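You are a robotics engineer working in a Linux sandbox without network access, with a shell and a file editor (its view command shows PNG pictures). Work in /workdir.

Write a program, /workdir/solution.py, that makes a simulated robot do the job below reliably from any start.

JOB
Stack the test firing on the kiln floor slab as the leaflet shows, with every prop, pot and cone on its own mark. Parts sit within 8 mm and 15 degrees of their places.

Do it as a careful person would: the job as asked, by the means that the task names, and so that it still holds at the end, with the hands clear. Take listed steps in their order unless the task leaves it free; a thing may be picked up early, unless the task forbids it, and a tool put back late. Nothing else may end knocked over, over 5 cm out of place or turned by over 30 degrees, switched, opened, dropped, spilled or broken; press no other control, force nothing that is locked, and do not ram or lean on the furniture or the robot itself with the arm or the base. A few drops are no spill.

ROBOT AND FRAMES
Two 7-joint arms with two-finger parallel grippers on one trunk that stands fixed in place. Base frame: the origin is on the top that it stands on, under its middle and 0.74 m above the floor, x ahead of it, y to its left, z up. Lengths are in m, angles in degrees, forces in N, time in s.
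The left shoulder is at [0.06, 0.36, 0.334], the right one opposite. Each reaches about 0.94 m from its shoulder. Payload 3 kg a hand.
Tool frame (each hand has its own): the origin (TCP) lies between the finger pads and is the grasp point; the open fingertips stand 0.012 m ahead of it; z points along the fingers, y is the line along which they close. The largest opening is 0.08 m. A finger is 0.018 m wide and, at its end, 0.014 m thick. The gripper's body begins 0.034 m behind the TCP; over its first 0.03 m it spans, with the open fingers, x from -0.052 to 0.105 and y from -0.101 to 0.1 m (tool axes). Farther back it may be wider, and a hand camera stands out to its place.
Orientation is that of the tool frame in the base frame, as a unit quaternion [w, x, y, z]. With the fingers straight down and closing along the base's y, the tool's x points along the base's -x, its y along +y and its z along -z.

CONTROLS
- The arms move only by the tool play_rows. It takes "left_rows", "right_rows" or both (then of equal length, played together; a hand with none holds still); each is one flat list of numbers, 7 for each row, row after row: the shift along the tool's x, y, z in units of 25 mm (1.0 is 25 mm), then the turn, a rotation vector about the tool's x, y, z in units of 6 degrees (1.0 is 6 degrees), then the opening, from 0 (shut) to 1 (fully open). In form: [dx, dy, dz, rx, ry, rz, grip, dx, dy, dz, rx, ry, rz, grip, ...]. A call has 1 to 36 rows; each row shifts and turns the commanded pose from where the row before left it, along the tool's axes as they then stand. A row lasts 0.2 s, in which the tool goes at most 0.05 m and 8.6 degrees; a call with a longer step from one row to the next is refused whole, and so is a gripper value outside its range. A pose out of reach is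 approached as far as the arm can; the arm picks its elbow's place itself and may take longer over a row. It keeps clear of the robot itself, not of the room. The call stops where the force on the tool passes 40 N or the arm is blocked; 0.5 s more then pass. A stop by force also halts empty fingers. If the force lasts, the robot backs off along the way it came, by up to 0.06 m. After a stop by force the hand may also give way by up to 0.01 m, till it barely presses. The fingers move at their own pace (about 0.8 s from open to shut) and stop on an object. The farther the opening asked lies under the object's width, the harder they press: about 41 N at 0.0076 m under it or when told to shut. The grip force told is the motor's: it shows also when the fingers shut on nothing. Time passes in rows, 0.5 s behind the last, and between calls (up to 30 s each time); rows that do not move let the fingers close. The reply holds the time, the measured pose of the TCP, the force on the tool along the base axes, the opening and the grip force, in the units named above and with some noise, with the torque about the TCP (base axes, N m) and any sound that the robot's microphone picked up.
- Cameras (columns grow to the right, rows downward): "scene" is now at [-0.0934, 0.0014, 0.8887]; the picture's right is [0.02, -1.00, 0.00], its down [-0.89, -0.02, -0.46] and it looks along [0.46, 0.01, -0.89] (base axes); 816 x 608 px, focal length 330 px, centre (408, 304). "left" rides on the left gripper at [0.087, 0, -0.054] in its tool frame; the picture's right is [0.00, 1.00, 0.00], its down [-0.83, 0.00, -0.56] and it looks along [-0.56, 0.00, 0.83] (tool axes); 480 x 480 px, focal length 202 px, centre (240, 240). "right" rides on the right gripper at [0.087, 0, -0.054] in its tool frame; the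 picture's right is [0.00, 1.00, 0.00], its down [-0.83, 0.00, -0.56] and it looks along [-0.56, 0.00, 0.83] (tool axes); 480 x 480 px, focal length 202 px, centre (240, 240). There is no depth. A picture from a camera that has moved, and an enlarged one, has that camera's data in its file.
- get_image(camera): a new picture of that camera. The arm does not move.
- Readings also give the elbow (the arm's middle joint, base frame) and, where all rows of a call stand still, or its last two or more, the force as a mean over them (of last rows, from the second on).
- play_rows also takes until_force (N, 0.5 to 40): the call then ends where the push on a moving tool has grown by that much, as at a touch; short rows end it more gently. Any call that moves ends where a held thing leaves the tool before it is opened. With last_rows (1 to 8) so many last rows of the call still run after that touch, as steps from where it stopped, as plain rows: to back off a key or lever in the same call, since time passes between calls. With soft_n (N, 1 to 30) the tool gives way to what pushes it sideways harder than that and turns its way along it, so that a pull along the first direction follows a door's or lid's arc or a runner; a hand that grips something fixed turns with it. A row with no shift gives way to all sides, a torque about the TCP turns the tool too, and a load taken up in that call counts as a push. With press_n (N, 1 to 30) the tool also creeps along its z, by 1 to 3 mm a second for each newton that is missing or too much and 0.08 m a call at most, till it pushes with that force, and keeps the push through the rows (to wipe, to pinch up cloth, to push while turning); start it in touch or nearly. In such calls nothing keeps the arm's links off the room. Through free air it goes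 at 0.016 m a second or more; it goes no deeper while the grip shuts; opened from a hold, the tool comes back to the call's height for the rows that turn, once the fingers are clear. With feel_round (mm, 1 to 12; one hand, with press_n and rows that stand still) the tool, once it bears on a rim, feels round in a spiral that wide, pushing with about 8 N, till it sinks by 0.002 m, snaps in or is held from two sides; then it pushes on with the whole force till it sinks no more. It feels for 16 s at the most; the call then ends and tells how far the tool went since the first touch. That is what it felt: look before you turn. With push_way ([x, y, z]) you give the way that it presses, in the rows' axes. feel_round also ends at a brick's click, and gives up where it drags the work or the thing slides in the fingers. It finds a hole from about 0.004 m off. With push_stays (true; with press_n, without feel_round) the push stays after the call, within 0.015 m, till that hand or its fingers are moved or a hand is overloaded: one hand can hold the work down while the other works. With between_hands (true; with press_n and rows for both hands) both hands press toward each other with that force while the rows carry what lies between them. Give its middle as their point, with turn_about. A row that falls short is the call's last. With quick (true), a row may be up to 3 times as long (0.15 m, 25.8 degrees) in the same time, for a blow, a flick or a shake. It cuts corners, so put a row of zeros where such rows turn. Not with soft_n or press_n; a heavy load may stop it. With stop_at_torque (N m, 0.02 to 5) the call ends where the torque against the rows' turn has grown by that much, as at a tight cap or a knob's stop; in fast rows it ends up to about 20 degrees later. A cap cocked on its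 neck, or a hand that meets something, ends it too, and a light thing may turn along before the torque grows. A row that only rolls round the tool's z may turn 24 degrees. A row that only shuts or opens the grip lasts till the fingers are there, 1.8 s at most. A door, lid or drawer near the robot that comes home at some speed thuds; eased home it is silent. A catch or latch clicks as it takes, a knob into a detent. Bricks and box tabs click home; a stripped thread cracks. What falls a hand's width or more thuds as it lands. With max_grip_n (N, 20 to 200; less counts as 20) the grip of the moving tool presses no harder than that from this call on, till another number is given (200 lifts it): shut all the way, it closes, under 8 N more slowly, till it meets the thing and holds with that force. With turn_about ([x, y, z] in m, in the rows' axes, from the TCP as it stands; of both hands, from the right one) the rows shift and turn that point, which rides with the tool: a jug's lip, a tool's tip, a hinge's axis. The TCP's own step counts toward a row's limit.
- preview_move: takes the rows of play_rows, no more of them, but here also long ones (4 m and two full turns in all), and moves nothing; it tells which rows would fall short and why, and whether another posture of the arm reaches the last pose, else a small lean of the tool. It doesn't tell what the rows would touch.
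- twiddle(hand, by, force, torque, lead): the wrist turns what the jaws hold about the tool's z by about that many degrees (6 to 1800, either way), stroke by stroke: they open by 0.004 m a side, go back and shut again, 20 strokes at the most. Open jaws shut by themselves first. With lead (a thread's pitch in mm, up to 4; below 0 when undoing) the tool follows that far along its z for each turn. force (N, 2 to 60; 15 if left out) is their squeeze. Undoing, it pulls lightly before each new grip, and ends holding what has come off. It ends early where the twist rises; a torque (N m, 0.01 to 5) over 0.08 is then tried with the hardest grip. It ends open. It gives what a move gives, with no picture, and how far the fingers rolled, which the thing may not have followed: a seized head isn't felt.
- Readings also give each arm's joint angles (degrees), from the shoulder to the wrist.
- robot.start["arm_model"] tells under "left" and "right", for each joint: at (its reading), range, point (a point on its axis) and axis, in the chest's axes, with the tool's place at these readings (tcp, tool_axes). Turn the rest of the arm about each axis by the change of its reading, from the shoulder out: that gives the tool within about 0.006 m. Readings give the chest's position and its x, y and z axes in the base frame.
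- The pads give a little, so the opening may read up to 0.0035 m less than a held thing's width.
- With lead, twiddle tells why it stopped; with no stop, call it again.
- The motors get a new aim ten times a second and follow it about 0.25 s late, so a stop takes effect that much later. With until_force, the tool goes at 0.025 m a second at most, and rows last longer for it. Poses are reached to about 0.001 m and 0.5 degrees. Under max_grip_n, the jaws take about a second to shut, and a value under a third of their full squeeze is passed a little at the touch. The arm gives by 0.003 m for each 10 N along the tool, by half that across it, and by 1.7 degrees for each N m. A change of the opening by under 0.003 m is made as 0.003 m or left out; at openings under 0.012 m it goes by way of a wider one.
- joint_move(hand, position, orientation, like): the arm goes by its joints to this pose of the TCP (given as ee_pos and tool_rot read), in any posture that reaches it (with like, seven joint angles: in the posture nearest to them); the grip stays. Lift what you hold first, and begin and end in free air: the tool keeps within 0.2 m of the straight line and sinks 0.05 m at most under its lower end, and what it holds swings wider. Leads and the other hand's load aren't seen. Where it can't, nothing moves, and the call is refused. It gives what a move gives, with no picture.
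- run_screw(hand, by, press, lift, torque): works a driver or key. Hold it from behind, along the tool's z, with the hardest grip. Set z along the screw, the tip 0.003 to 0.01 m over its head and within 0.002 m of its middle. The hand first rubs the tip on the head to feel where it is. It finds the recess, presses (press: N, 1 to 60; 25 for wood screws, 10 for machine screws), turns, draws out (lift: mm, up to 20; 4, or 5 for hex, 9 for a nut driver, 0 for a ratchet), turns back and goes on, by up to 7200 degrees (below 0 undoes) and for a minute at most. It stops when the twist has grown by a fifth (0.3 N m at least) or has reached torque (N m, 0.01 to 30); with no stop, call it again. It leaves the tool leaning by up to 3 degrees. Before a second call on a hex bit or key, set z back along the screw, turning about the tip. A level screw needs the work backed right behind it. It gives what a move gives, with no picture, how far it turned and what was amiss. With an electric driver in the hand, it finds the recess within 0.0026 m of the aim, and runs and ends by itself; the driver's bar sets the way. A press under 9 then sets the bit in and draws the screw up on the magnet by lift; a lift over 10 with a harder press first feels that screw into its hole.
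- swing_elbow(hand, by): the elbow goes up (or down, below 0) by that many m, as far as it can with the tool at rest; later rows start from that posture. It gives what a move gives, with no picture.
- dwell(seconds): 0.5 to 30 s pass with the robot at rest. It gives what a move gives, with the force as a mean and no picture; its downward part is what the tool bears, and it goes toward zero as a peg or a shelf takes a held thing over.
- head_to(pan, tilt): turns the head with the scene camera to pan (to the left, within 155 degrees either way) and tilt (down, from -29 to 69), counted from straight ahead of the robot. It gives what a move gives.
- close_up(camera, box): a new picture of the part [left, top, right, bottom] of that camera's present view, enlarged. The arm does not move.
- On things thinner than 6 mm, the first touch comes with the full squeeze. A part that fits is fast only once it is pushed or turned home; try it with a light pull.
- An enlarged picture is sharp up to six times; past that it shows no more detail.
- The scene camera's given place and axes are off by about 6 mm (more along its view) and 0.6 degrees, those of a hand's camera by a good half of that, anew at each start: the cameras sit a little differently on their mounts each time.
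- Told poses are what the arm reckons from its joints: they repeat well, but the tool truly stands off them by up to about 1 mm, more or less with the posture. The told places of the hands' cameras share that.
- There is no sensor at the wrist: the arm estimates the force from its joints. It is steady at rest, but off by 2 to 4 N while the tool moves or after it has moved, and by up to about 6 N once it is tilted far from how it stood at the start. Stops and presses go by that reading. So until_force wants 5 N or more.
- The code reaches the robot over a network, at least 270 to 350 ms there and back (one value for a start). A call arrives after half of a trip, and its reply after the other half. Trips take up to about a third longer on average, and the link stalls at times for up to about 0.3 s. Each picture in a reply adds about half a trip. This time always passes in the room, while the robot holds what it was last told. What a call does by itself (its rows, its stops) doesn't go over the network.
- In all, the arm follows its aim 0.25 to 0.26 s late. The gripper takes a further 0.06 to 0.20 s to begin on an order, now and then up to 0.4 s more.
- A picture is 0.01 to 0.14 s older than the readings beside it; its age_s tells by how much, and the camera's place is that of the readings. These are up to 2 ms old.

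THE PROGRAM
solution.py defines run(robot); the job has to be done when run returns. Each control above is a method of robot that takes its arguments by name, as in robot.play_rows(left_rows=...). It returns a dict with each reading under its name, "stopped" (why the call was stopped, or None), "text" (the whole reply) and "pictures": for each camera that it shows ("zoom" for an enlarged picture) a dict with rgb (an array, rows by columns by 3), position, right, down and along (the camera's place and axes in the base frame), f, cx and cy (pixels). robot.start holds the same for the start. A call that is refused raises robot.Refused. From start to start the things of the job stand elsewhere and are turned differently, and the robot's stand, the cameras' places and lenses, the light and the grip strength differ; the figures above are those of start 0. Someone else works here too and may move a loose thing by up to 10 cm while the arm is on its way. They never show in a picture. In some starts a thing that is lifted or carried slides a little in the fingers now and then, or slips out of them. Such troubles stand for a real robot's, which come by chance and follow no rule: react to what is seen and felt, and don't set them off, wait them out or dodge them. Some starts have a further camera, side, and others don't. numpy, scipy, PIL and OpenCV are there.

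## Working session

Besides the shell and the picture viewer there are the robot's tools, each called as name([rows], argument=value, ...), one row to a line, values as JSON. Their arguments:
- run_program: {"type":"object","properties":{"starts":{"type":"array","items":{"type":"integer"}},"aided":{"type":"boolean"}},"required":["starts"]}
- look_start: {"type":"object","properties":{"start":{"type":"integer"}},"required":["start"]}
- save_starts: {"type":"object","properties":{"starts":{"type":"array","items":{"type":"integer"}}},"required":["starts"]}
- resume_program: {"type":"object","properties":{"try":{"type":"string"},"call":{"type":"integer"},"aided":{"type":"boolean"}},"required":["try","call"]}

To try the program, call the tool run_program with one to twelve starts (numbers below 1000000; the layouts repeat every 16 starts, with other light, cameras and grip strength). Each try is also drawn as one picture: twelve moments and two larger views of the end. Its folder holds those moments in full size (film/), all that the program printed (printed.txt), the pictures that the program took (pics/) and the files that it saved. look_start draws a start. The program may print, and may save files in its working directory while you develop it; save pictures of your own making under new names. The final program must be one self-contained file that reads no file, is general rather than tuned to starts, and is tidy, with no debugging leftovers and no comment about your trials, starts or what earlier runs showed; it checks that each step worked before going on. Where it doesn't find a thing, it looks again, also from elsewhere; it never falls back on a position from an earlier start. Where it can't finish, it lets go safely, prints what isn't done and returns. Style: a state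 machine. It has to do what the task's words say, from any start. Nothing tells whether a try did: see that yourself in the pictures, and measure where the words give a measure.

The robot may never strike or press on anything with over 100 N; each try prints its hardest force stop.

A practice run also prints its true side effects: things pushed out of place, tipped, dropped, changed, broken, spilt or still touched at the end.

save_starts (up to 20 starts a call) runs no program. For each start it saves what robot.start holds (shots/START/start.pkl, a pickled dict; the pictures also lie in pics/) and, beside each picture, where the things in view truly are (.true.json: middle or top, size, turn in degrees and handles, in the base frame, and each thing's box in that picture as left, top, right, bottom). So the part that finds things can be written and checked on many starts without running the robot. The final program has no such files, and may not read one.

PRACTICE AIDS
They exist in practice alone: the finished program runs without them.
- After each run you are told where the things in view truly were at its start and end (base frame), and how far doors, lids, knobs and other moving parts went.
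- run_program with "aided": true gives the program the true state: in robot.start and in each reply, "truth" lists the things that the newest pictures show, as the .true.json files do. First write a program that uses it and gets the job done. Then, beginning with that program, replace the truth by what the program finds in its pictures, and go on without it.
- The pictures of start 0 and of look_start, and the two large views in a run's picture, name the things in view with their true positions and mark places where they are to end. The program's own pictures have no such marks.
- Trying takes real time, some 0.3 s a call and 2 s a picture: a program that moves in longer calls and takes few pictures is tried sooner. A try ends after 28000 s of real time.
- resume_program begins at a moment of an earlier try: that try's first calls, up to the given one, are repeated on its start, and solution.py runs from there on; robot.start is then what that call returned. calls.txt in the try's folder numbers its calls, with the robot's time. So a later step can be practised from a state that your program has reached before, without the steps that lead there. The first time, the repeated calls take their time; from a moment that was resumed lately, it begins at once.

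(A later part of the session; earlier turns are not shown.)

```bash
cd /workdir && ls && cat build.sh && wc -l src/* && cat src/1_shapes.py
```

```text
build.sh
dev
pics
runs
shots
solution.py
src
start0
cd /workdir; cat src/1*.py src/2*.py src/3*.py src/4*.py src/5*.py src/6*.py 2>/dev/null > dev/sol.py; cp dev/sol.py solution.py
  342 src/1_shapes.py
  333 src/2_vision.py
  305 src/3_table.py
  198 src/4_arms.py
  214 src/5_planner.py
 1392 total
"""Stacks the test firing on the kiln floor slab, in the order of the leaflet.

Things are found by fitting their known shapes to edges in the hand cameras' pictures.
Every grasp and path is checked against a model of the table's contents, and every
placing is looked at afterwards. The state machine is the class Job at the end.

Poses are 4 x 4 matrices in the base frame; lengths are in m and angles in degrees.
"""
from collections import namedtuple
from enum import Enum, auto
from functools import cached_property, lru_cache
from itertools import islice, product

import cv2
import numpy as np
from scipy.optimize import least_squares
from scipy.spatial import ConvexHull
from scipy.spatial.transform import Rotation

MM = 0.001
X, Y, Z = np.eye(3)


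# ---------------------------------------------------------------- geometry

def pose(position=(0, 0, 0), rotation=np.eye(3)):
    result = np.zeros(np.broadcast_shapes(np.shape(position)[:-1], np.shape(rotation)[:-2]) + (4, 4))
    result[..., :3, :3], result[..., :3, 3], result[..., 3, 3] = rotation, position, 1
    return result


def turn(axis, degrees):
    return Rotation.from_rotvec(np.multiply.outer(np.radians(degrees), axis)).as_matrix()


def inverse(frame):
    return np.linalg.inv(frame)


def apply(frame, points):
    """Points given in a frame (or in each of a stack of frames), in the frame's parent."""
    return points @ np.swapaxes(frame[..., :3, :3], -1, -2) + frame[..., None, :3, 3]


def shifted(frame, by):
    result = np.array(frame)
    result[..., :3, 3] += by
    return result


def length(vectors):
    return np.linalg.norm(vectors, axis=-1)


def unit(vectors):
    return vectors / np.maximum(length(vectors), 1e-12)[..., None]


def dot(a, b):
    return np.sum(a * b, axis=-1)


def angle(a, b):
    return np.degrees(np.arccos(np.clip(dot(unit(a), unit(b)), -1, 1)))


def wrap(degrees, middle=0.0):
    return (degrees - middle + 180) % 360 - 180 + middle


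def heading(vector):
    return np.degrees(np.arctan2(vector[..., 1], vector[..., 0]))


def swing(a, b):
    """The least rotation that takes direction a to direction b."""
    return turn(unit(np.cross(a, b) + 1e-9 * Y), angle(a, b))


def levelled(frame):
    return pose(frame[:3, 3], swing(frame[:3, 2], np.copysign(Z, frame[2, 2])) @ frame[:3, :3])


def distance(a, b):
    return length(a[..., :3, 3] - b[..., :3, 3])


def grid(*axes):
    return np.stack(np.meshgrid(*axes, indexing="ij"), -1).reshape(-1, len(axes)).astype(float)


def spaced(start, end, gap):
    return np.linspace(start, end, int(np.ceil(np.linalg.norm(np.subtract(end, start)) / gap)) + 1)


def padded(points, margin):
    return (points[:, None] + grid(*[(-margin, margin)] * 3)).reshape(-1, 3)


class Solid:
    """A convex body, held as the planes around it."""

    def __init__(self, points):
        self.hull = ConvexHull(points)
        self.corners = points[self.hull.vertices]
        self.planes = np.unique(self.hull.equations.round(5), axis=0)
        self.low, self.high = points.min(0), points.max(0)

    @cached_property
    def sides(self):
        return ConvexHull(self.corners[:, :2]).equations

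    def ribs(self, gap):
        """Points along the edges."""
        pairs = np.unique(np.sort(self.hull.simplices[:, [[0, 1], [1, 2], [2, 0]]].reshape(-1, 2)), axis=0)
        return np.vstack([self.corners] + [spaced(a, b, gap)[1:-1] for a, b in self.hull.points[pairs]])

    def gap(self, points):
        """A lower bound of each point's distance; below zero inside."""
        sides = np.maximum(np.maximum(self.low - points, points - self.high), 0)
        planes = (points @ self.planes[:, :3].T + self.planes[:, 3]).max(-1)
        return np.where(planes > 0, np.maximum(planes, length(sides)), planes)

    def least_gap(self, clouds, limit):
        """The least gap of each cloud of points, or the limit where all are farther off."""
        gaps = np.full(clouds.shape[:-1], float(limit))
        close = ((clouds > self.low - limit) & (clouds < self.high + limit)).all(-1)
        gaps[close] = self.gap(clouds[close])
        return gaps.min(-1)

    def covers(self, points, margin=0.0):
        """Which points lie within the outline, seen from above."""
        return (points[:, :2] @ self.sides[:, :2].T + self.sides[:, 2]).max(1) < margin

    def hides(self, points, eye):
        rays = eye - points
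        start = points @ self.planes[:, :3].T + self.planes[:, 3] - 0.6 * MM
        slope = unit(rays) @ self.planes[:, :3].T + 1e-12
        enter = np.where(slope < 0, -start / slope, -np.inf).max(1)
        leave = np.where(slope > 0, -start / slope, np.inf).min(1)
        return np.maximum(enter, 4 * MM) < np.minimum(leave, length(rays))


# ---------------------------------------------------------------- shapes
# An outline is an array with one row for each point of an edge: the point, the edge's
# direction, a weight, and for a printed line half its width. A shape's origin is its middle.

def edge_rows(points, directions, weight=1.0, half_width=0.0):
    rows = np.empty((len(points), 8))
    rows[:, :3], rows[:, 3:6], rows[:, 6], rows[:, 7] = points, directions, weight, half_width
    return rows


def circle(centre, radius, weight=1.0, half_width=0.0):
    around = np.linspace(0, 2 * np.pi, int(np.clip(np.pi * radius / MM, 10, 72)), endpoint=False)
    out = np.outer(np.cos(around), X) + np.outer(np.sin(around), Y)
    return edge_rows(centre + radius * out, np.cross(Z, out), weight, half_width)


def segment(a, b, weight=1.0, half_width=0.0):
    count = int(np.clip(length(b - a) / (2 * MM), 1, 36))
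    return edge_rows(a + np.outer((np.arange(count) + 0.5) / count, b - a), unit(b - a), weight, half_width)


class Shape:
    """What all shapes share: marks on top, and coloured patches on the surface."""
    round = False
    marks = np.empty((0, 8))
    spots = ()

    def outline(self, eye):
        rows = self.edges(eye)
        return np.vstack([rows, self.marks]) if eye[2] > self.height / 2 else rows

    def patches(self, eye):
        """Pairs of a colour and the points that show it to this eye."""
        return self.faces(eye) + (list(self.spots) if eye[2] > self.height / 2 else [])

    def rest_height(self, rotation):
        return -(self.hull @ rotation[2]).min()


class Turned(Shape):
    """A round shape, from its outer and inner profile: (radius, height) in mm, upward.

    The foot is the height up to which it is bare clay; lying down, its axis rises by the lean.
    """
    round = True

    def __init__(self, outer, inner, colour, foot=0.0, lean=0.0):
        self.height, self.lean = outer[-1][1] * MM, lean
        self.outer = np.array(outer) * MM - [0, self.height / 2]
        self.inner = np.array(inner or [(0, outer[-1][1])]) * MM - [0, self.height / 2]
        self.colour, self.foot = colour, foot * MM - self.height / 2
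        self.radius = self.outer[:, 0].max()
        bore = self.inner[0, 0] if self.inner[0, 1] == self.outer[0, 1] else 0.0
        self.profile = np.vstack([[bore, -self.height / 2], self.outer, self.inner[::-1]])
        self.normals = unit(np.diff(self.profile, axis=0))[:, ::-1] * [1, -1]
        spokes = turn(Z, np.arange(0, 360, 22.5)) @ X
        self.hull = np.vstack([spokes * r + Z * z for r, z in self.outer])
        levels = spaced(-self.height / 2, self.height / 2, 12 * MM)
        self.skin = np.vstack([circle(Z * z, self.radius_at(z))[::1 if self.radius > 0.03 else 3, :3] for z in levels])
        self.rings = [circle(Z * z, r) for r, z in self.profile]
        samples = [(spokes * r + Z * z, spokes * normal[0] + Z * normal[1])
                   for a, b, normal in zip(self.profile, self.profile[1:], self.normals) if normal[0] > -0.5
                   for r, z in spaced(a, b, min(4 * MM, length(b - a) / 2))[1:-1:2]]
        self.samples, self.sample_normals = (np.vstack(part) for part in zip(*samples))

    def radius_at(self, z):
        return np.interp(z, self.outer[:, 1], self.outer[:, 0], left=0, right=0)

    def unshaded(self, points, eye):
        steps = np.arange(2, 50, 1.5)[:, None, None] * MM
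        probes = points + steps * unit(eye - points)
        r, z = np.hypot(probes[..., 0], probes[..., 1]), probes[..., 2]
        hollow = np.interp(z, self.inner[:, 1], self.inner[:, 0], left=-1)
        return ~((r < self.radius_at(z) - 0.05 * MM) & (r > hollow)).any(0)

    def edges(self, eye):
        parts = []
        bored = self.profile[0, 0] > 0
        normals = np.vstack([self.normals[-1], self.normals])
        for index, ((r, z), ring) in enumerate(zip(self.profile[:-1], self.rings)):
            before, after = normals[index], normals[index + 1]
            if index or bored:
                sight = np.c_[ring[:, :2] @ eye[:2] / r - r, np.full(len(ring), eye[2] - z)]
                first, second = sight @ before > 0, sight @ after > 0
                if before[0] * after[1] > before[1] * after[0]:
                    parts.append(ring[first != second])
                if (before @ after < 0.6 and before[0] > -0.5) or (index == 0) or abs(z - self.foot) < 1e-6:
                    parts.append(ring[first & second] * [1, 1, 1, 1, 1, 1, 0.6, 1])
            if after[0] > 0.1:
                cosine = (after[0] * r - after[1] * (eye[2] - z)) / (after[0] * length(eye[:2]) + 1e-9)
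                if abs(cosine) < 1:
                    top = self.profile[index + 1]
                    for side in np.radians(heading(eye)) + np.array([-1, 1]) * np.arccos(cosine):
                        out = np.array([np.cos(side), np.sin(side), 0])
                        parts.append(segment(out * r + Z * z, out * top[0] + Z * top[1]))
        rows = np.vstack(parts)
        return rows[self.unshaded(rows[:, :3], eye)]

    def faces(self, eye):
        shown = (dot(unit(eye - self.samples), self.sample_normals) > 0.35) & self.unshaded(self.samples, eye)
        bare = (self.samples[:, 2] < self.foot - 1e-6) & (self.sample_normals[:, 2] < 0.5)
        return [(self.colour, self.samples[shown & ~bare]), ("clay", self.samples[shown & bare])]


class Block(Shape):
    """A box, from its size in mm."""

    def __init__(self, size, colour, weight=1.0):
        self.half = np.array(size) * MM / 2
        self.height, self.radius, self.colour = size[2] * MM, length(self.half[:2]), colour
        self.hull = grid(*[(-h, h) for h in self.half])
        lattice = grid(*[spaced(-h, h, max(7 * MM, h / 6)) for h in self.half])
        self.skin = lattice[(np.abs(lattice) > self.half - 1e-6).any(1)]
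        sides = [sign * axis for axis in (X, Y, Z) for sign in (-1, 1)]
        self.rims = [(a, b, segment((a + b - np.cross(a, b)) * self.half, (a + b + np.cross(a, b)) * self.half, weight))
                     for index, a in enumerate(sides) for b in sides[:index] if a @ b == 0]
        inside = grid(*[(-0.75, -0.3, 0.3, 0.75)] * 3)
        self.sides = [(side, np.unique(inside * (side == 0) + side, axis=0) * self.half) for side in sides]

    def facing(self, side, eye):
        return side @ unit(eye - side * self.half)

    def edges(self, eye):
        seen = [((self.facing(a, eye) > 0) * 1 + (self.facing(b, eye) > 0), rows) for a, b, rows in self.rims]
        return np.vstack([np.empty((0, 8))] + [rows * [1, 1, 1, 1, 1, 1, 1 / count, 1] for count, rows in seen if count])

    def faces(self, eye):
        area = [self.facing(side, eye) / abs(side @ self.half) for side, _ in self.sides]
        return [(self.colour, self.sides[np.argmax(area)][1])]


def print_rings(shape, rings):
    """Adds printed rings, given as (colour, x, y, radius) in mm, to a shape's top."""
    for colour, x, y, radius in rings:
        ring = circle(np.array([x * MM, y * MM, shape.height / 2 + 0.3 * MM]), radius * MM, half_width=1.1 * MM)
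        shape.marks = np.vstack([shape.marks, ring])


SLAB_RINGS = [("blue", -27, 47, 18.2), ("green", -27, -47, 18.2),
              ("prop", -56, 0, 17.7), ("prop", 28, 48.5, 17.7), ("prop", 28, -48.5, 17.7)]
SHELF_RINGS = [("yellow", -26, 42, 18.2), ("red", -26, -42, 18.2)]
HOLDER_MARK = 46
CONE_HOLES = [("teal", 30), ("white", 0), ("pink", -30)]
HOLE_DEPTH = 11 * MM


def make_slab():
    slab = Block((170, 170, 18), "grey", weight=0.2)
    print_rings(slab, SLAB_RINGS)
    return slab


def make_shelf():
    shelf = Turned([(74.8, 0), (74.8, 8)], [(18, 0), (18, 8)], "grey")
    shelf.round = False
    for ring in shelf.rings:
        ring[:, 6] = 0.3
    print_rings(shelf, SHELF_RINGS)
    corners = np.array([[HOLDER_MARK + 17.3 * x, 48.2 * y, 4.3] for x, y in ((-1, -1), (-1, 1), (1, 1), (1, -1))]) * MM
    frame = [segment(corners[k - 1], corners[k], half_width=0.75 * MM) for k in range(4)]
    shelf.marks = np.vstack([shelf.marks] + frame)
    return shelf


def make_holder():
    holder = Block((28, 90, 16), "grey", weight=0.5)
    holder.marks = np.vstack([circle(np.array([0, y, 8]) * MM, 7.05 * MM, weight=1.5) for _, y in CONE_HOLES])
    holder.spots = [(colour, grid([10.7, 12], y + np.array([-4, -1.5, 1.5, 4]), [8]) * MM)
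                    for colour, y in CONE_HOLES if colour != "white"]
    return holder


def make_prop():
    """A prop has the table's colour, so its end faces count for more than its sides."""
    prop = Turned([(13.9, 0), (13.9, 60)], [(7.3, 0), (7.3, 60)], "wood")
    for ring in prop.rings[2:4]:
        ring[:, 6] = 3
    return prop


CONE_PROFILE = [(5.6, 0), (6.25, 1), (6.25, 27), (1.6, 56)]
SHAPES = {
    "slab": make_slab(),
    "shelf": make_shelf(),
    "holder": make_holder(),
    "board": Block((270, 200, 9), "wood"),
    "leaflet": Block((297, 420, 3), "grey"),
    "prop": make_prop(),
    "blue": Turned([(14.1, 0), (15.9, 5.2), (16.5, 40)], [(0, 4), (12.4, 4.1), (12.9, 40)], "blue", foot=5.2),
    "green": Turned([(13, 0), (15, 5.2), (17.2, 18.7), (15.9, 28.2), (9, 39), (10, 47)],
                    [(0, 4), (5.9, 4.1), (6.4, 47)], "green", foot=5.2),
    "yellow": Turned([(14.1, 0), (16.9, 5.2), (17, 29.6), (13.5, 35.2), (14.5, 42)],
                     [(0, 4), (10.4, 4.1), (10.9, 42)], "yellow", foot=5.2),
    "red": Turned([(12.7, 0), (13.8, 5.4), (17.6, 27.7), (19, 27.8), (19.2, 38)],
                  [(0, 4), (11, 4.1), (15.8, 38)], "red", foot=5.4, lean=9),
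    **{colour: Turned(CONE_PROFILE, None, colour) for colour, _ in CONE_HOLES},
}
```

```bash
cd /workdir && cat src/2_vision.py
```

```text
# ---------------------------------------------------------------- vision

# Hue, greatest departure from it, and least and greatest saturation, with the slab as white.
COLOURS = {
    "blue": (223, 20, 0.4, 1), "green": (123, 28, 0.3, 1), "teal": (181, 22, 0.22, 1),
    "yellow": (47, 10, 0.64, 1), "red": (357, 12, 0.54, 1), "pink": (346, 22, 0.18, 0.54),
    "clay": (17, 15, 0.4, 0.9), "wood": (40, 22, 0.12, 0.6), "cloth": (30, 18, 0.51, 1),
    "white": (0, 180, 0, 0.22), "grey": (0, 180, 0, 0.2),
}
CAMERA_ON_TOOL = pose((0.087, 0, -0.054), turn(Y, -34.2) @ turn(Z, 90))

# How far a fit may move a pose: along x, y, z in m and about them in radians.
FREE = np.array([0.01, 0.01, 0.01, 0.3, 0.3, 0.3])
TIPPING = np.array([0.01, 0.01, 0.001, 0.3, 0.3, 0.3])
SLIDING = np.array([0.01, 0.01, 1e-6, 1e-5, 1e-5, 0.3])

Sighting = namedtuple("Sighting", "pose edges colour seen")
Edges = namedtuple("Edges", "points pixels normals weights offsets clearness scale share")


def finger_solids(tool, opening):
    """The parts of a gripper that stand in its own camera's view."""
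    parts = [grid((-0.021, 0.021), (-0.1, 0.1), (-0.07, -0.034))]
    for side in (-1, 1):
        for section in ([(0, 12), (15, 12), (15, -6), (0, -6)],
                        [(6, -6), (15, -6), (27, -25), (27, -36), (10, -36), (10, -23)]):
            parts.append(np.array([[x * MM, side * (opening / 2 + y * MM), z * MM]
                                   for y, z in section for x in (-9.5, 9.5)]))
    return [Solid(apply(tool, part)) for part in parts]


def told_pose(picture):
    axes = np.array([picture["right"], picture["down"], picture["along"]]).T
    return pose(picture["position"], Rotation.from_matrix(axes).as_matrix())


class Camera:
    """What is learnt about a hand's camera: how it sits, and what white looks like."""

    def __init__(self):
        self.mount = np.eye(4)
        self.offset = np.zeros(3)
        self.white = np.ones(3, np.float32)


class View:
    """A picture from a hand's camera, with the means to project into it."""

    def __init__(self, picture, camera, opening):
        self.picture, self.camera, self.opening = picture, camera, opening
        self.told = shifted(told_pose(picture), -camera.offset)
        self.tool = self.told @ inverse(CAMERA_ON_TOOL)
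        self.frame = self.told @ camera.mount
        self.eye = self.frame[:3, 3]
        self.focal = picture["f"]
        self.centre = np.array([picture["cx"], picture["cy"]]) - 0.5
        self.size = np.array(picture["rgb"].shape[1::-1])
        self.gripper = finger_solids(self.tool, opening)
        self.cache = {}

    def renewed(self):
        return View(self.picture, self.camera, self.opening)

    def project(self, points, frame=None):
        frame = self.frame if frame is None else frame
        local = (points - frame[:3, 3]) @ frame[:3, :3]
        return local[..., :2] * (self.focal / np.maximum(local[..., 2:], 1e-3)) + self.centre

    def shows(self, points, blockers=(), border=3):
        pixels = self.project(points)
        shown = ((pixels > border) & (pixels < self.size - 1 - border)).all(1)
        for solid in [*self.gripper, *blockers]:
            corners = self.project(solid.corners)
            near = shown & ((pixels > corners.min(0) - 9) & (pixels < corners.max(0) + 9)).all(1)
            if near.any():
                shown[near] = ~solid.hides(points[near], self.eye)
        return shown

    @cached_property
    def smooth(self):
        return cv2.GaussianBlur(self.picture["rgb"].astype(np.float32), (0, 0), 0.8) / self.camera.white

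    @cached_property
    def features(self):
        """Log brightness, two colour contrasts, and the log of the darkest channel."""
        red, green, blue = cv2.split(np.log(self.smooth + 40))
        return cv2.merge([(red + green + blue) / 3, red - green, green - blue, np.minimum(np.minimum(red, green), blue)])

    @cached_property
    def faintest(self):
        """The weakest step that counts as an edge in this picture's grain."""
        steps = length(self.features[::3, 2:, :3] - self.features[::3, :-2, :3])
        return max(0.014, 1.5 * float(np.percentile(steps, 40)))

    @cached_property
    def clear(self):
        """Which pixels of the flattened picture are neither its border nor the gripper."""
        clear = np.pad(np.ones(self.size[::-1] - 2, np.uint8), 1)
        for solid in self.gripper:
            cv2.fillConvexPoly(clear, cv2.convexHull(np.clip(self.project(solid.corners), -9999, 9999).astype(np.int32)), 0)
        return clear.ravel() > 0

    def mask(self, colour):
        if colour not in self.cache:
            hue, saturation, _ = cv2.split(cv2.cvtColor(self.smooth + 1, cv2.COLOR_RGB2HSV))
            middle, spread, least, most = COLOURS[colour]
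            self.cache[colour] = (np.abs(wrap(hue - middle)) <= spread) & (saturation >= least) & (saturation <= most)
        return self.cache[colour]

    def edge_maps(self, slack):
        """For eight directions, how clearly an edge lies within so many pixels (0 to 255)."""
        if slack not in self.cache:
            if slack:
                disc = cv2.getStructuringElement(cv2.MORPH_ELLIPSE, (2 * slack + 1,) * 2)
                maps = [cv2.GaussianBlur(cv2.dilate(sharp, disc), (0, 0), 0.6 * slack) for sharp in self.edge_maps(0)]
            else:
                du, dv = (cv2.Sobel(self.features[..., :3], -1, k, 1 - k, scale=0.25) for k in (1, 0))
                uu, uv, vv = dot(du, du), dot(du, dv), dot(dv, dv)
                whole = uu + vv + 1e-9
                strength = 255 * whole / (whole + (1.8 * self.faintest) ** 2)
                maps = [(strength * ((uu * c * c + 2 * uv * c * s + vv * s * s) / whole) ** 6).astype(np.uint8)
                        for c, s, _ in (turn(Z, np.arange(8) * 22.5) @ X).tolist()]
            self.cache[slack] = np.array(maps)
        return self.cache[slack]

    def index(self, points):
        """Where points fall in the flattened picture."""
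        pixels = np.clip(self.project(points) + 0.5, 0, self.size - 1).astype(np.int32)
        return pixels[..., 1] * self.size[0] + pixels[..., 0]

    def trace(self, shape, frame):
        """A shape's outline rows, their places in the room, and their normals in the picture."""
        rows = shape.outline((self.eye - frame[:3, 3]) @ frame[:3, :3])
        points = apply(frame, rows[:, :3])
        along = unit(self.project(apply(frame, rows[:, :3] + 1e-4 * rows[:, 3:6])) - self.project(points))
        return rows, points, along[:, ::-1] * [1, -1]


def find_edges(shape, frame, view, reach, blockers):
    """Seeks the picture's edges within reach of the outline of a shape at this pose."""
    rows, points, normals = view.trace(shape, frame)
    shown = view.shows(points, blockers)
    if shown.sum() < 8:
        return None
    share = rows[shown, 6].sum() / rows[:, 6].sum()
    rows, points, normals = rows[shown], points[shown], normals[shown]
    pixels = view.project(points)
    scale = (points - view.eye) @ view.frame[:3, 2] / view.focal
    span = int(np.clip(reach / np.median(scale), 3, 40))
    steps = np.arange(-span - 2, span + 3)
    aside = normals[:, ::-1] * [1, -1] * np.clip(0.5 * MM / scale, 1, 3)[:, None]

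    def slopes(middle):
        line = middle[:, None] + steps[:, None] * normals[:, None]
        values = sum(cv2.remap(view.features, (line + k * aside[:, None]).astype(np.float32), None,
                               cv2.INTER_LINEAR, borderMode=cv2.BORDER_REPLICATE) for k in (-1, 0, 1)) / 3
        return values[:, 2:] - values[:, :-2]

    strength = length(slopes(pixels)[..., :3])
    printed = rows[:, 7] > 0
    if printed.any():
        border = view.project(apply(frame, rows[:, :3] + rows[:, 7:] * np.cross(Z, rows[:, 3:6])))
        half = np.maximum(np.abs(dot(border - pixels, normals)), 1)[:, None] * normals
        falling, rising = -slopes(pixels - half)[..., 3], slopes(pixels + half)[..., 3]
        strength[printed] = np.sqrt(np.maximum(falling, 0) * np.maximum(rising, 0))[printed]
    before, peak, after = strength[:, :-2], strength[:, 1:-1], strength[:, 2:]
    offsets = steps[2:-2] + 0.5 * (after - before) / np.maximum(2 * peak - before - after, 1e-6)
    clearness = ((peak >= before) & (peak > after) & (peak > view.faintest)) * peak ** 2 / (peak ** 2 + (2.5 * view.faintest) ** 2)
    return Edges(rows[:, :3], pixels, normals, rows[:, 6], np.clip(offsets, -span, span) * scale[:, None], clearness, scale, share)


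def drift(edges, frame, view, camera_frame=None):
    """How far each point of the outline lies from where its edges were sought, in m."""
    return dot(view.project(apply(frame, edges.points), camera_frame) - edges.pixels, edges.normals) * edges.scale


def match(edges, drifted, spread):
    """For each point of the outline, the way to the edges near it, and how sure that is."""
    ways = edges.offsets - np.reshape(drifted, (-1, 1))
    odds = edges.clearness * np.exp(-0.5 * (ways / np.maximum(spread, edges.scale)[:, None]) ** 2)
    total = odds.sum(1)
    return dot(odds, ways) / (total + 1e-9), total / (total + 0.2)


def fit(shape, start, views, freedom, blockers=(), reach=4 * MM, axes=np.eye(3)):
    """Moves a pose, as far as freedom (along these axes) lets it, till the outline lies on edges."""
    frame, moved = start, np.zeros(6)
    while True:
        matches = [(view, find_edges(shape, frame, view, reach, blockers)) for view in views]
        matches = [(view, edges) for view, edges in matches if edges]
        views = [view for view, _ in matches]
        for _ in range(4):
            stiffness, pull = np.diag(freedom ** -2.0), -moved / freedom ** 2
            stiffness[3:, 3:] += shape.round * 1e9 * np.outer(frame[:3, 2] @ axes, frame[:3, 2] @ axes)
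            for view, edges in matches:
                points = apply(frame, edges.points)
                slant = dot(edges.normals, edges.pixels - view.centre) / view.focal
                way = np.c_[edges.normals, -slant] @ view.frame[:3, :3].T
                slope = np.c_[way @ axes, np.cross(points - frame[:3, 3], way) @ axes]
                error, sureness = match(edges, drift(edges, frame, view), 0.4 * reach)
                weight = edges.weights * sureness / np.maximum(edges.scale, 1.5 * reach - 0.8 * MM) ** 2
                stiffness += slope.T @ (slope * weight[:, None])
                pull += slope.T @ (weight * error)
            moved += np.linalg.solve(stiffness, pull)
            frame = pose(start[:3, 3] + axes @ moved[:3], Rotation.from_rotvec(axes @ moved[3:]).as_matrix() @ start[:3, :3])
        if reach < 1.0 * MM:
            return judge(shape, frame, views, blockers)
        reach *= 0.65


def judge(shape, frame, views, blockers=()):
    """How well the outline lies on edges all round, what share has the right colour, and how much is in view."""
    hits, tries, colour_hits, seen = np.zeros(8), np.zeros(8), np.zeros(2), 0.0
    for view in views:
        edges = find_edges(shape, frame, view, 1 * MM, blockers)
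        if edges is None:
            continue
        seen = max(seen, edges.share)
        misses = edges.offsets / np.maximum(0.5 * MM, 1.3 * edges.scale)[:, None]
        close = (np.minimum(2 * edges.clearness, 1) / (1 + misses ** 4)).max(1)
        sectors = (heading(edges.pixels - view.project(frame[:3, 3])) // 45).astype(int) % 8
        hits += np.bincount(sectors, edges.weights * close, 8)
        tries += np.bincount(sectors, edges.weights, 8)
        for colour, points in shape.patches((view.eye - frame[:3, 3]) @ frame[:3, :3]):
            points = apply(frame, points)
            points = points[view.shows(points, blockers)]
            colour_hits += view.mask(colour).ravel()[view.index(points)].sum(), len(points)
    mean = hits.sum() / max(tries.sum(), 1)
    weakest = ((hits + np.roll(hits, 1) + 2 * mean) / (tries + np.roll(tries, 1) + 2)).min()
    return Sighting(frame, 0.6 * mean + 0.4 * weakest, colour_hits[0] / max(colour_hits[1], 1), seen)


def camouflage(shape, frame, views):
    """The share of a pose's near surroundings that has the shape's own colour."""
    around = apply(frame, shape.skin + 0.012 * unit(shape.skin * [1, 1, 0]))
    tints = np.concatenate([view.mask(shape.colour).ravel()[view.index(around[view.shows(around)])] for view in views])
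    return tints.sum() / max(len(tints), 1)


def likeness(shape, frame, shifts, view, step):
    """For a pose moved by each shift: the shares of outline on edges, of it in view, of right colour, and of it in view."""
    rows, points, normals = view.trace(shape, frame)
    picked = np.searchsorted(np.cumsum(rows[:, 6]), (np.arange(48) + 0.5) / 48 * rows[:, 6].sum())
    layers = np.round(heading(normals[picked]) / 22.5).astype(int) % 8 * view.size.prod()
    depth = max((frame[:3, 3] + shifts.mean(0) - view.eye) @ view.frame[:3, 2], 0.05)
    maps = view.edge_maps(2 ** int(np.clip(np.log2(0.9 * step * view.focal / depth), 0, 4)))
    index = view.index(shifts[:, None] + points[picked])
    shares = [(maps.ravel()[layers + index] * view.clear[index]).mean(1) / 255, view.clear[index].mean(1)]
    patches = [(colour, view.index(shifts[:, None] + apply(frame, patch[::3])))
               for colour, patch in shape.patches((view.eye - frame[:3, 3]) @ frame[:3, :3])]
    clear = np.hstack([view.clear[index] for _, index in patches])
    tinted = np.hstack([view.mask(colour).ravel()[index] for colour, index in patches])
    return shares + [(tinted & clear).mean(1), clear.mean(1)]


def scan(shape, rotations, places, views, step, blockers=(), count=6):
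    """Tries a shape resting on each place in each rotation; gives the likeliest poses."""
    middles = places + Z * shape.rest_height(rotations[0])
    shown = np.array([view.shows(middles, blockers, border=-shape.radius * view.focal) for view in views])
    likely = np.zeros(len(middles), bool)
    for view, seen in zip(views, shown):
        window = (int((shape.radius + 0.01) * view.focal / view.eye[2]),) * 2
        likely |= seen & (cv2.blur(view.mask(shape.colour).astype(np.float32), window).ravel()[view.index(middles)] > 0.25)
    if not likely.any():
        return []
    middles, shown = middles[likely], shown[:, likely]
    cells = np.floor(middles[:, :2] / (0.3 * min(length(view.eye - middles).min() for view in views))) @ [1, 1000]
    leads = []
    for cell in np.unique(cells):
        group, group_shown = middles[cells == cell], shown[:, cells == cell]
        for rotation in rotations:
            frame = pose(group.mean(0), rotation)
            sums = np.zeros((4, len(group)))
            for view, seen in zip(views, group_shown):
                if seen.any():
                    sums[:, seen] += likeness(shape, frame, group[seen] - frame[:3, 3], view, step)
            scores = sums[0] / (sums[1] + 0.25) * (0.3 + 0.7 * sums[2] / (sums[3] + 0.05))
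            for _ in range(3):
                best = scores.argmax()
                leads.append((scores[best], pose(group[best], rotation)))
                scores[length(group - group[best]) < 6 * step] = 0
    chosen, axis = [], 2 if shape.round else 0
    for score, frame in sorted(leads, key=lambda lead: -lead[0]):
        if len(chosen) == count or score < 0.15:
            break
        if all(distance(frame, other) > 5 * step or angle(frame[:3, axis], other[:3, axis]) > 40 for other in chosen):
            chosen.append(frame)
    return chosen


def stitch(tiles):
    """One evenly exposed picture from overlapping enlargements, of which the first is the top left one."""
    corners = [(round(tiles[0]["cy"] - tile["cy"]), round(tiles[0]["cx"] - tile["cx"])) for tile in tiles]
    rows, columns, _ = tiles[0]["rgb"].shape
    whole = np.full((*np.max(corners, 0) + (rows, columns), 3), np.nan, np.float32)
    for tile, (top, left) in zip(tiles, corners):
        part = whole[top:top + rows, left:left + columns]
        shared = ~np.isnan(part)
        part[:] = tile["rgb"] * (part[shared].sum() / tile["rgb"][shared].sum() if shared.any() else 1.0)
    return {**tiles[0], "rgb": whole}


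def calibrate(camera, sightings):
    """Finds how a camera sits on its hand from views of the level slab; gives the slab's pose and the misfit."""
    slab = SHAPES["slab"]
    sought = [(view, find_edges(slab, frame, view, 1 * MM, ())) for view, frame in sightings]
    matches = [(view, edges, *match(edges, 0, 0.5 * MM)) for view, edges in sought]

    def unpack(values):
        return (pose(values[:3], Rotation.from_rotvec(values[3:6]).as_matrix()),
                pose([*values[6:8], slab.height / 2], turn(Z, np.degrees(values[8]))))

    def errors(values):
        mount, frame = unpack(values)
        parts = [((drift(edges, frame, view, view.told @ mount) - way) * edges.weights)[sureness > 0.5]
                 for view, edges, way, sureness in matches]
        return np.concatenate(parts + [values[:3] * 0.05, values[3:6] * 0.05]) / MM

    first = sightings[0][1]
    guess = np.r_[np.zeros(6), first[:2, 3], np.radians(heading(first[:3, 0]))]
    result = least_squares(errors, guess, loss="soft_l1", f_scale=0.5, x_scale=0.01)
    camera.mount, frame = unpack(result.x)
    return frame, np.median(np.abs(result.fun)) * MM


def balance_white(view, slab_pose):
    points = apply(slab_pose, grid(spaced(-0.07, 0.07, 0.01), spaced(-0.07, 0.07, 0.01), [0.009]))
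    points = points[view.shows(points)]
    if len(points) > 50:
        white = np.median(view.picture["rgb"].reshape(-1, 3)[view.index(points)], axis=0)
        view.camera.white = (white / white.mean()).astype(np.float32)
```

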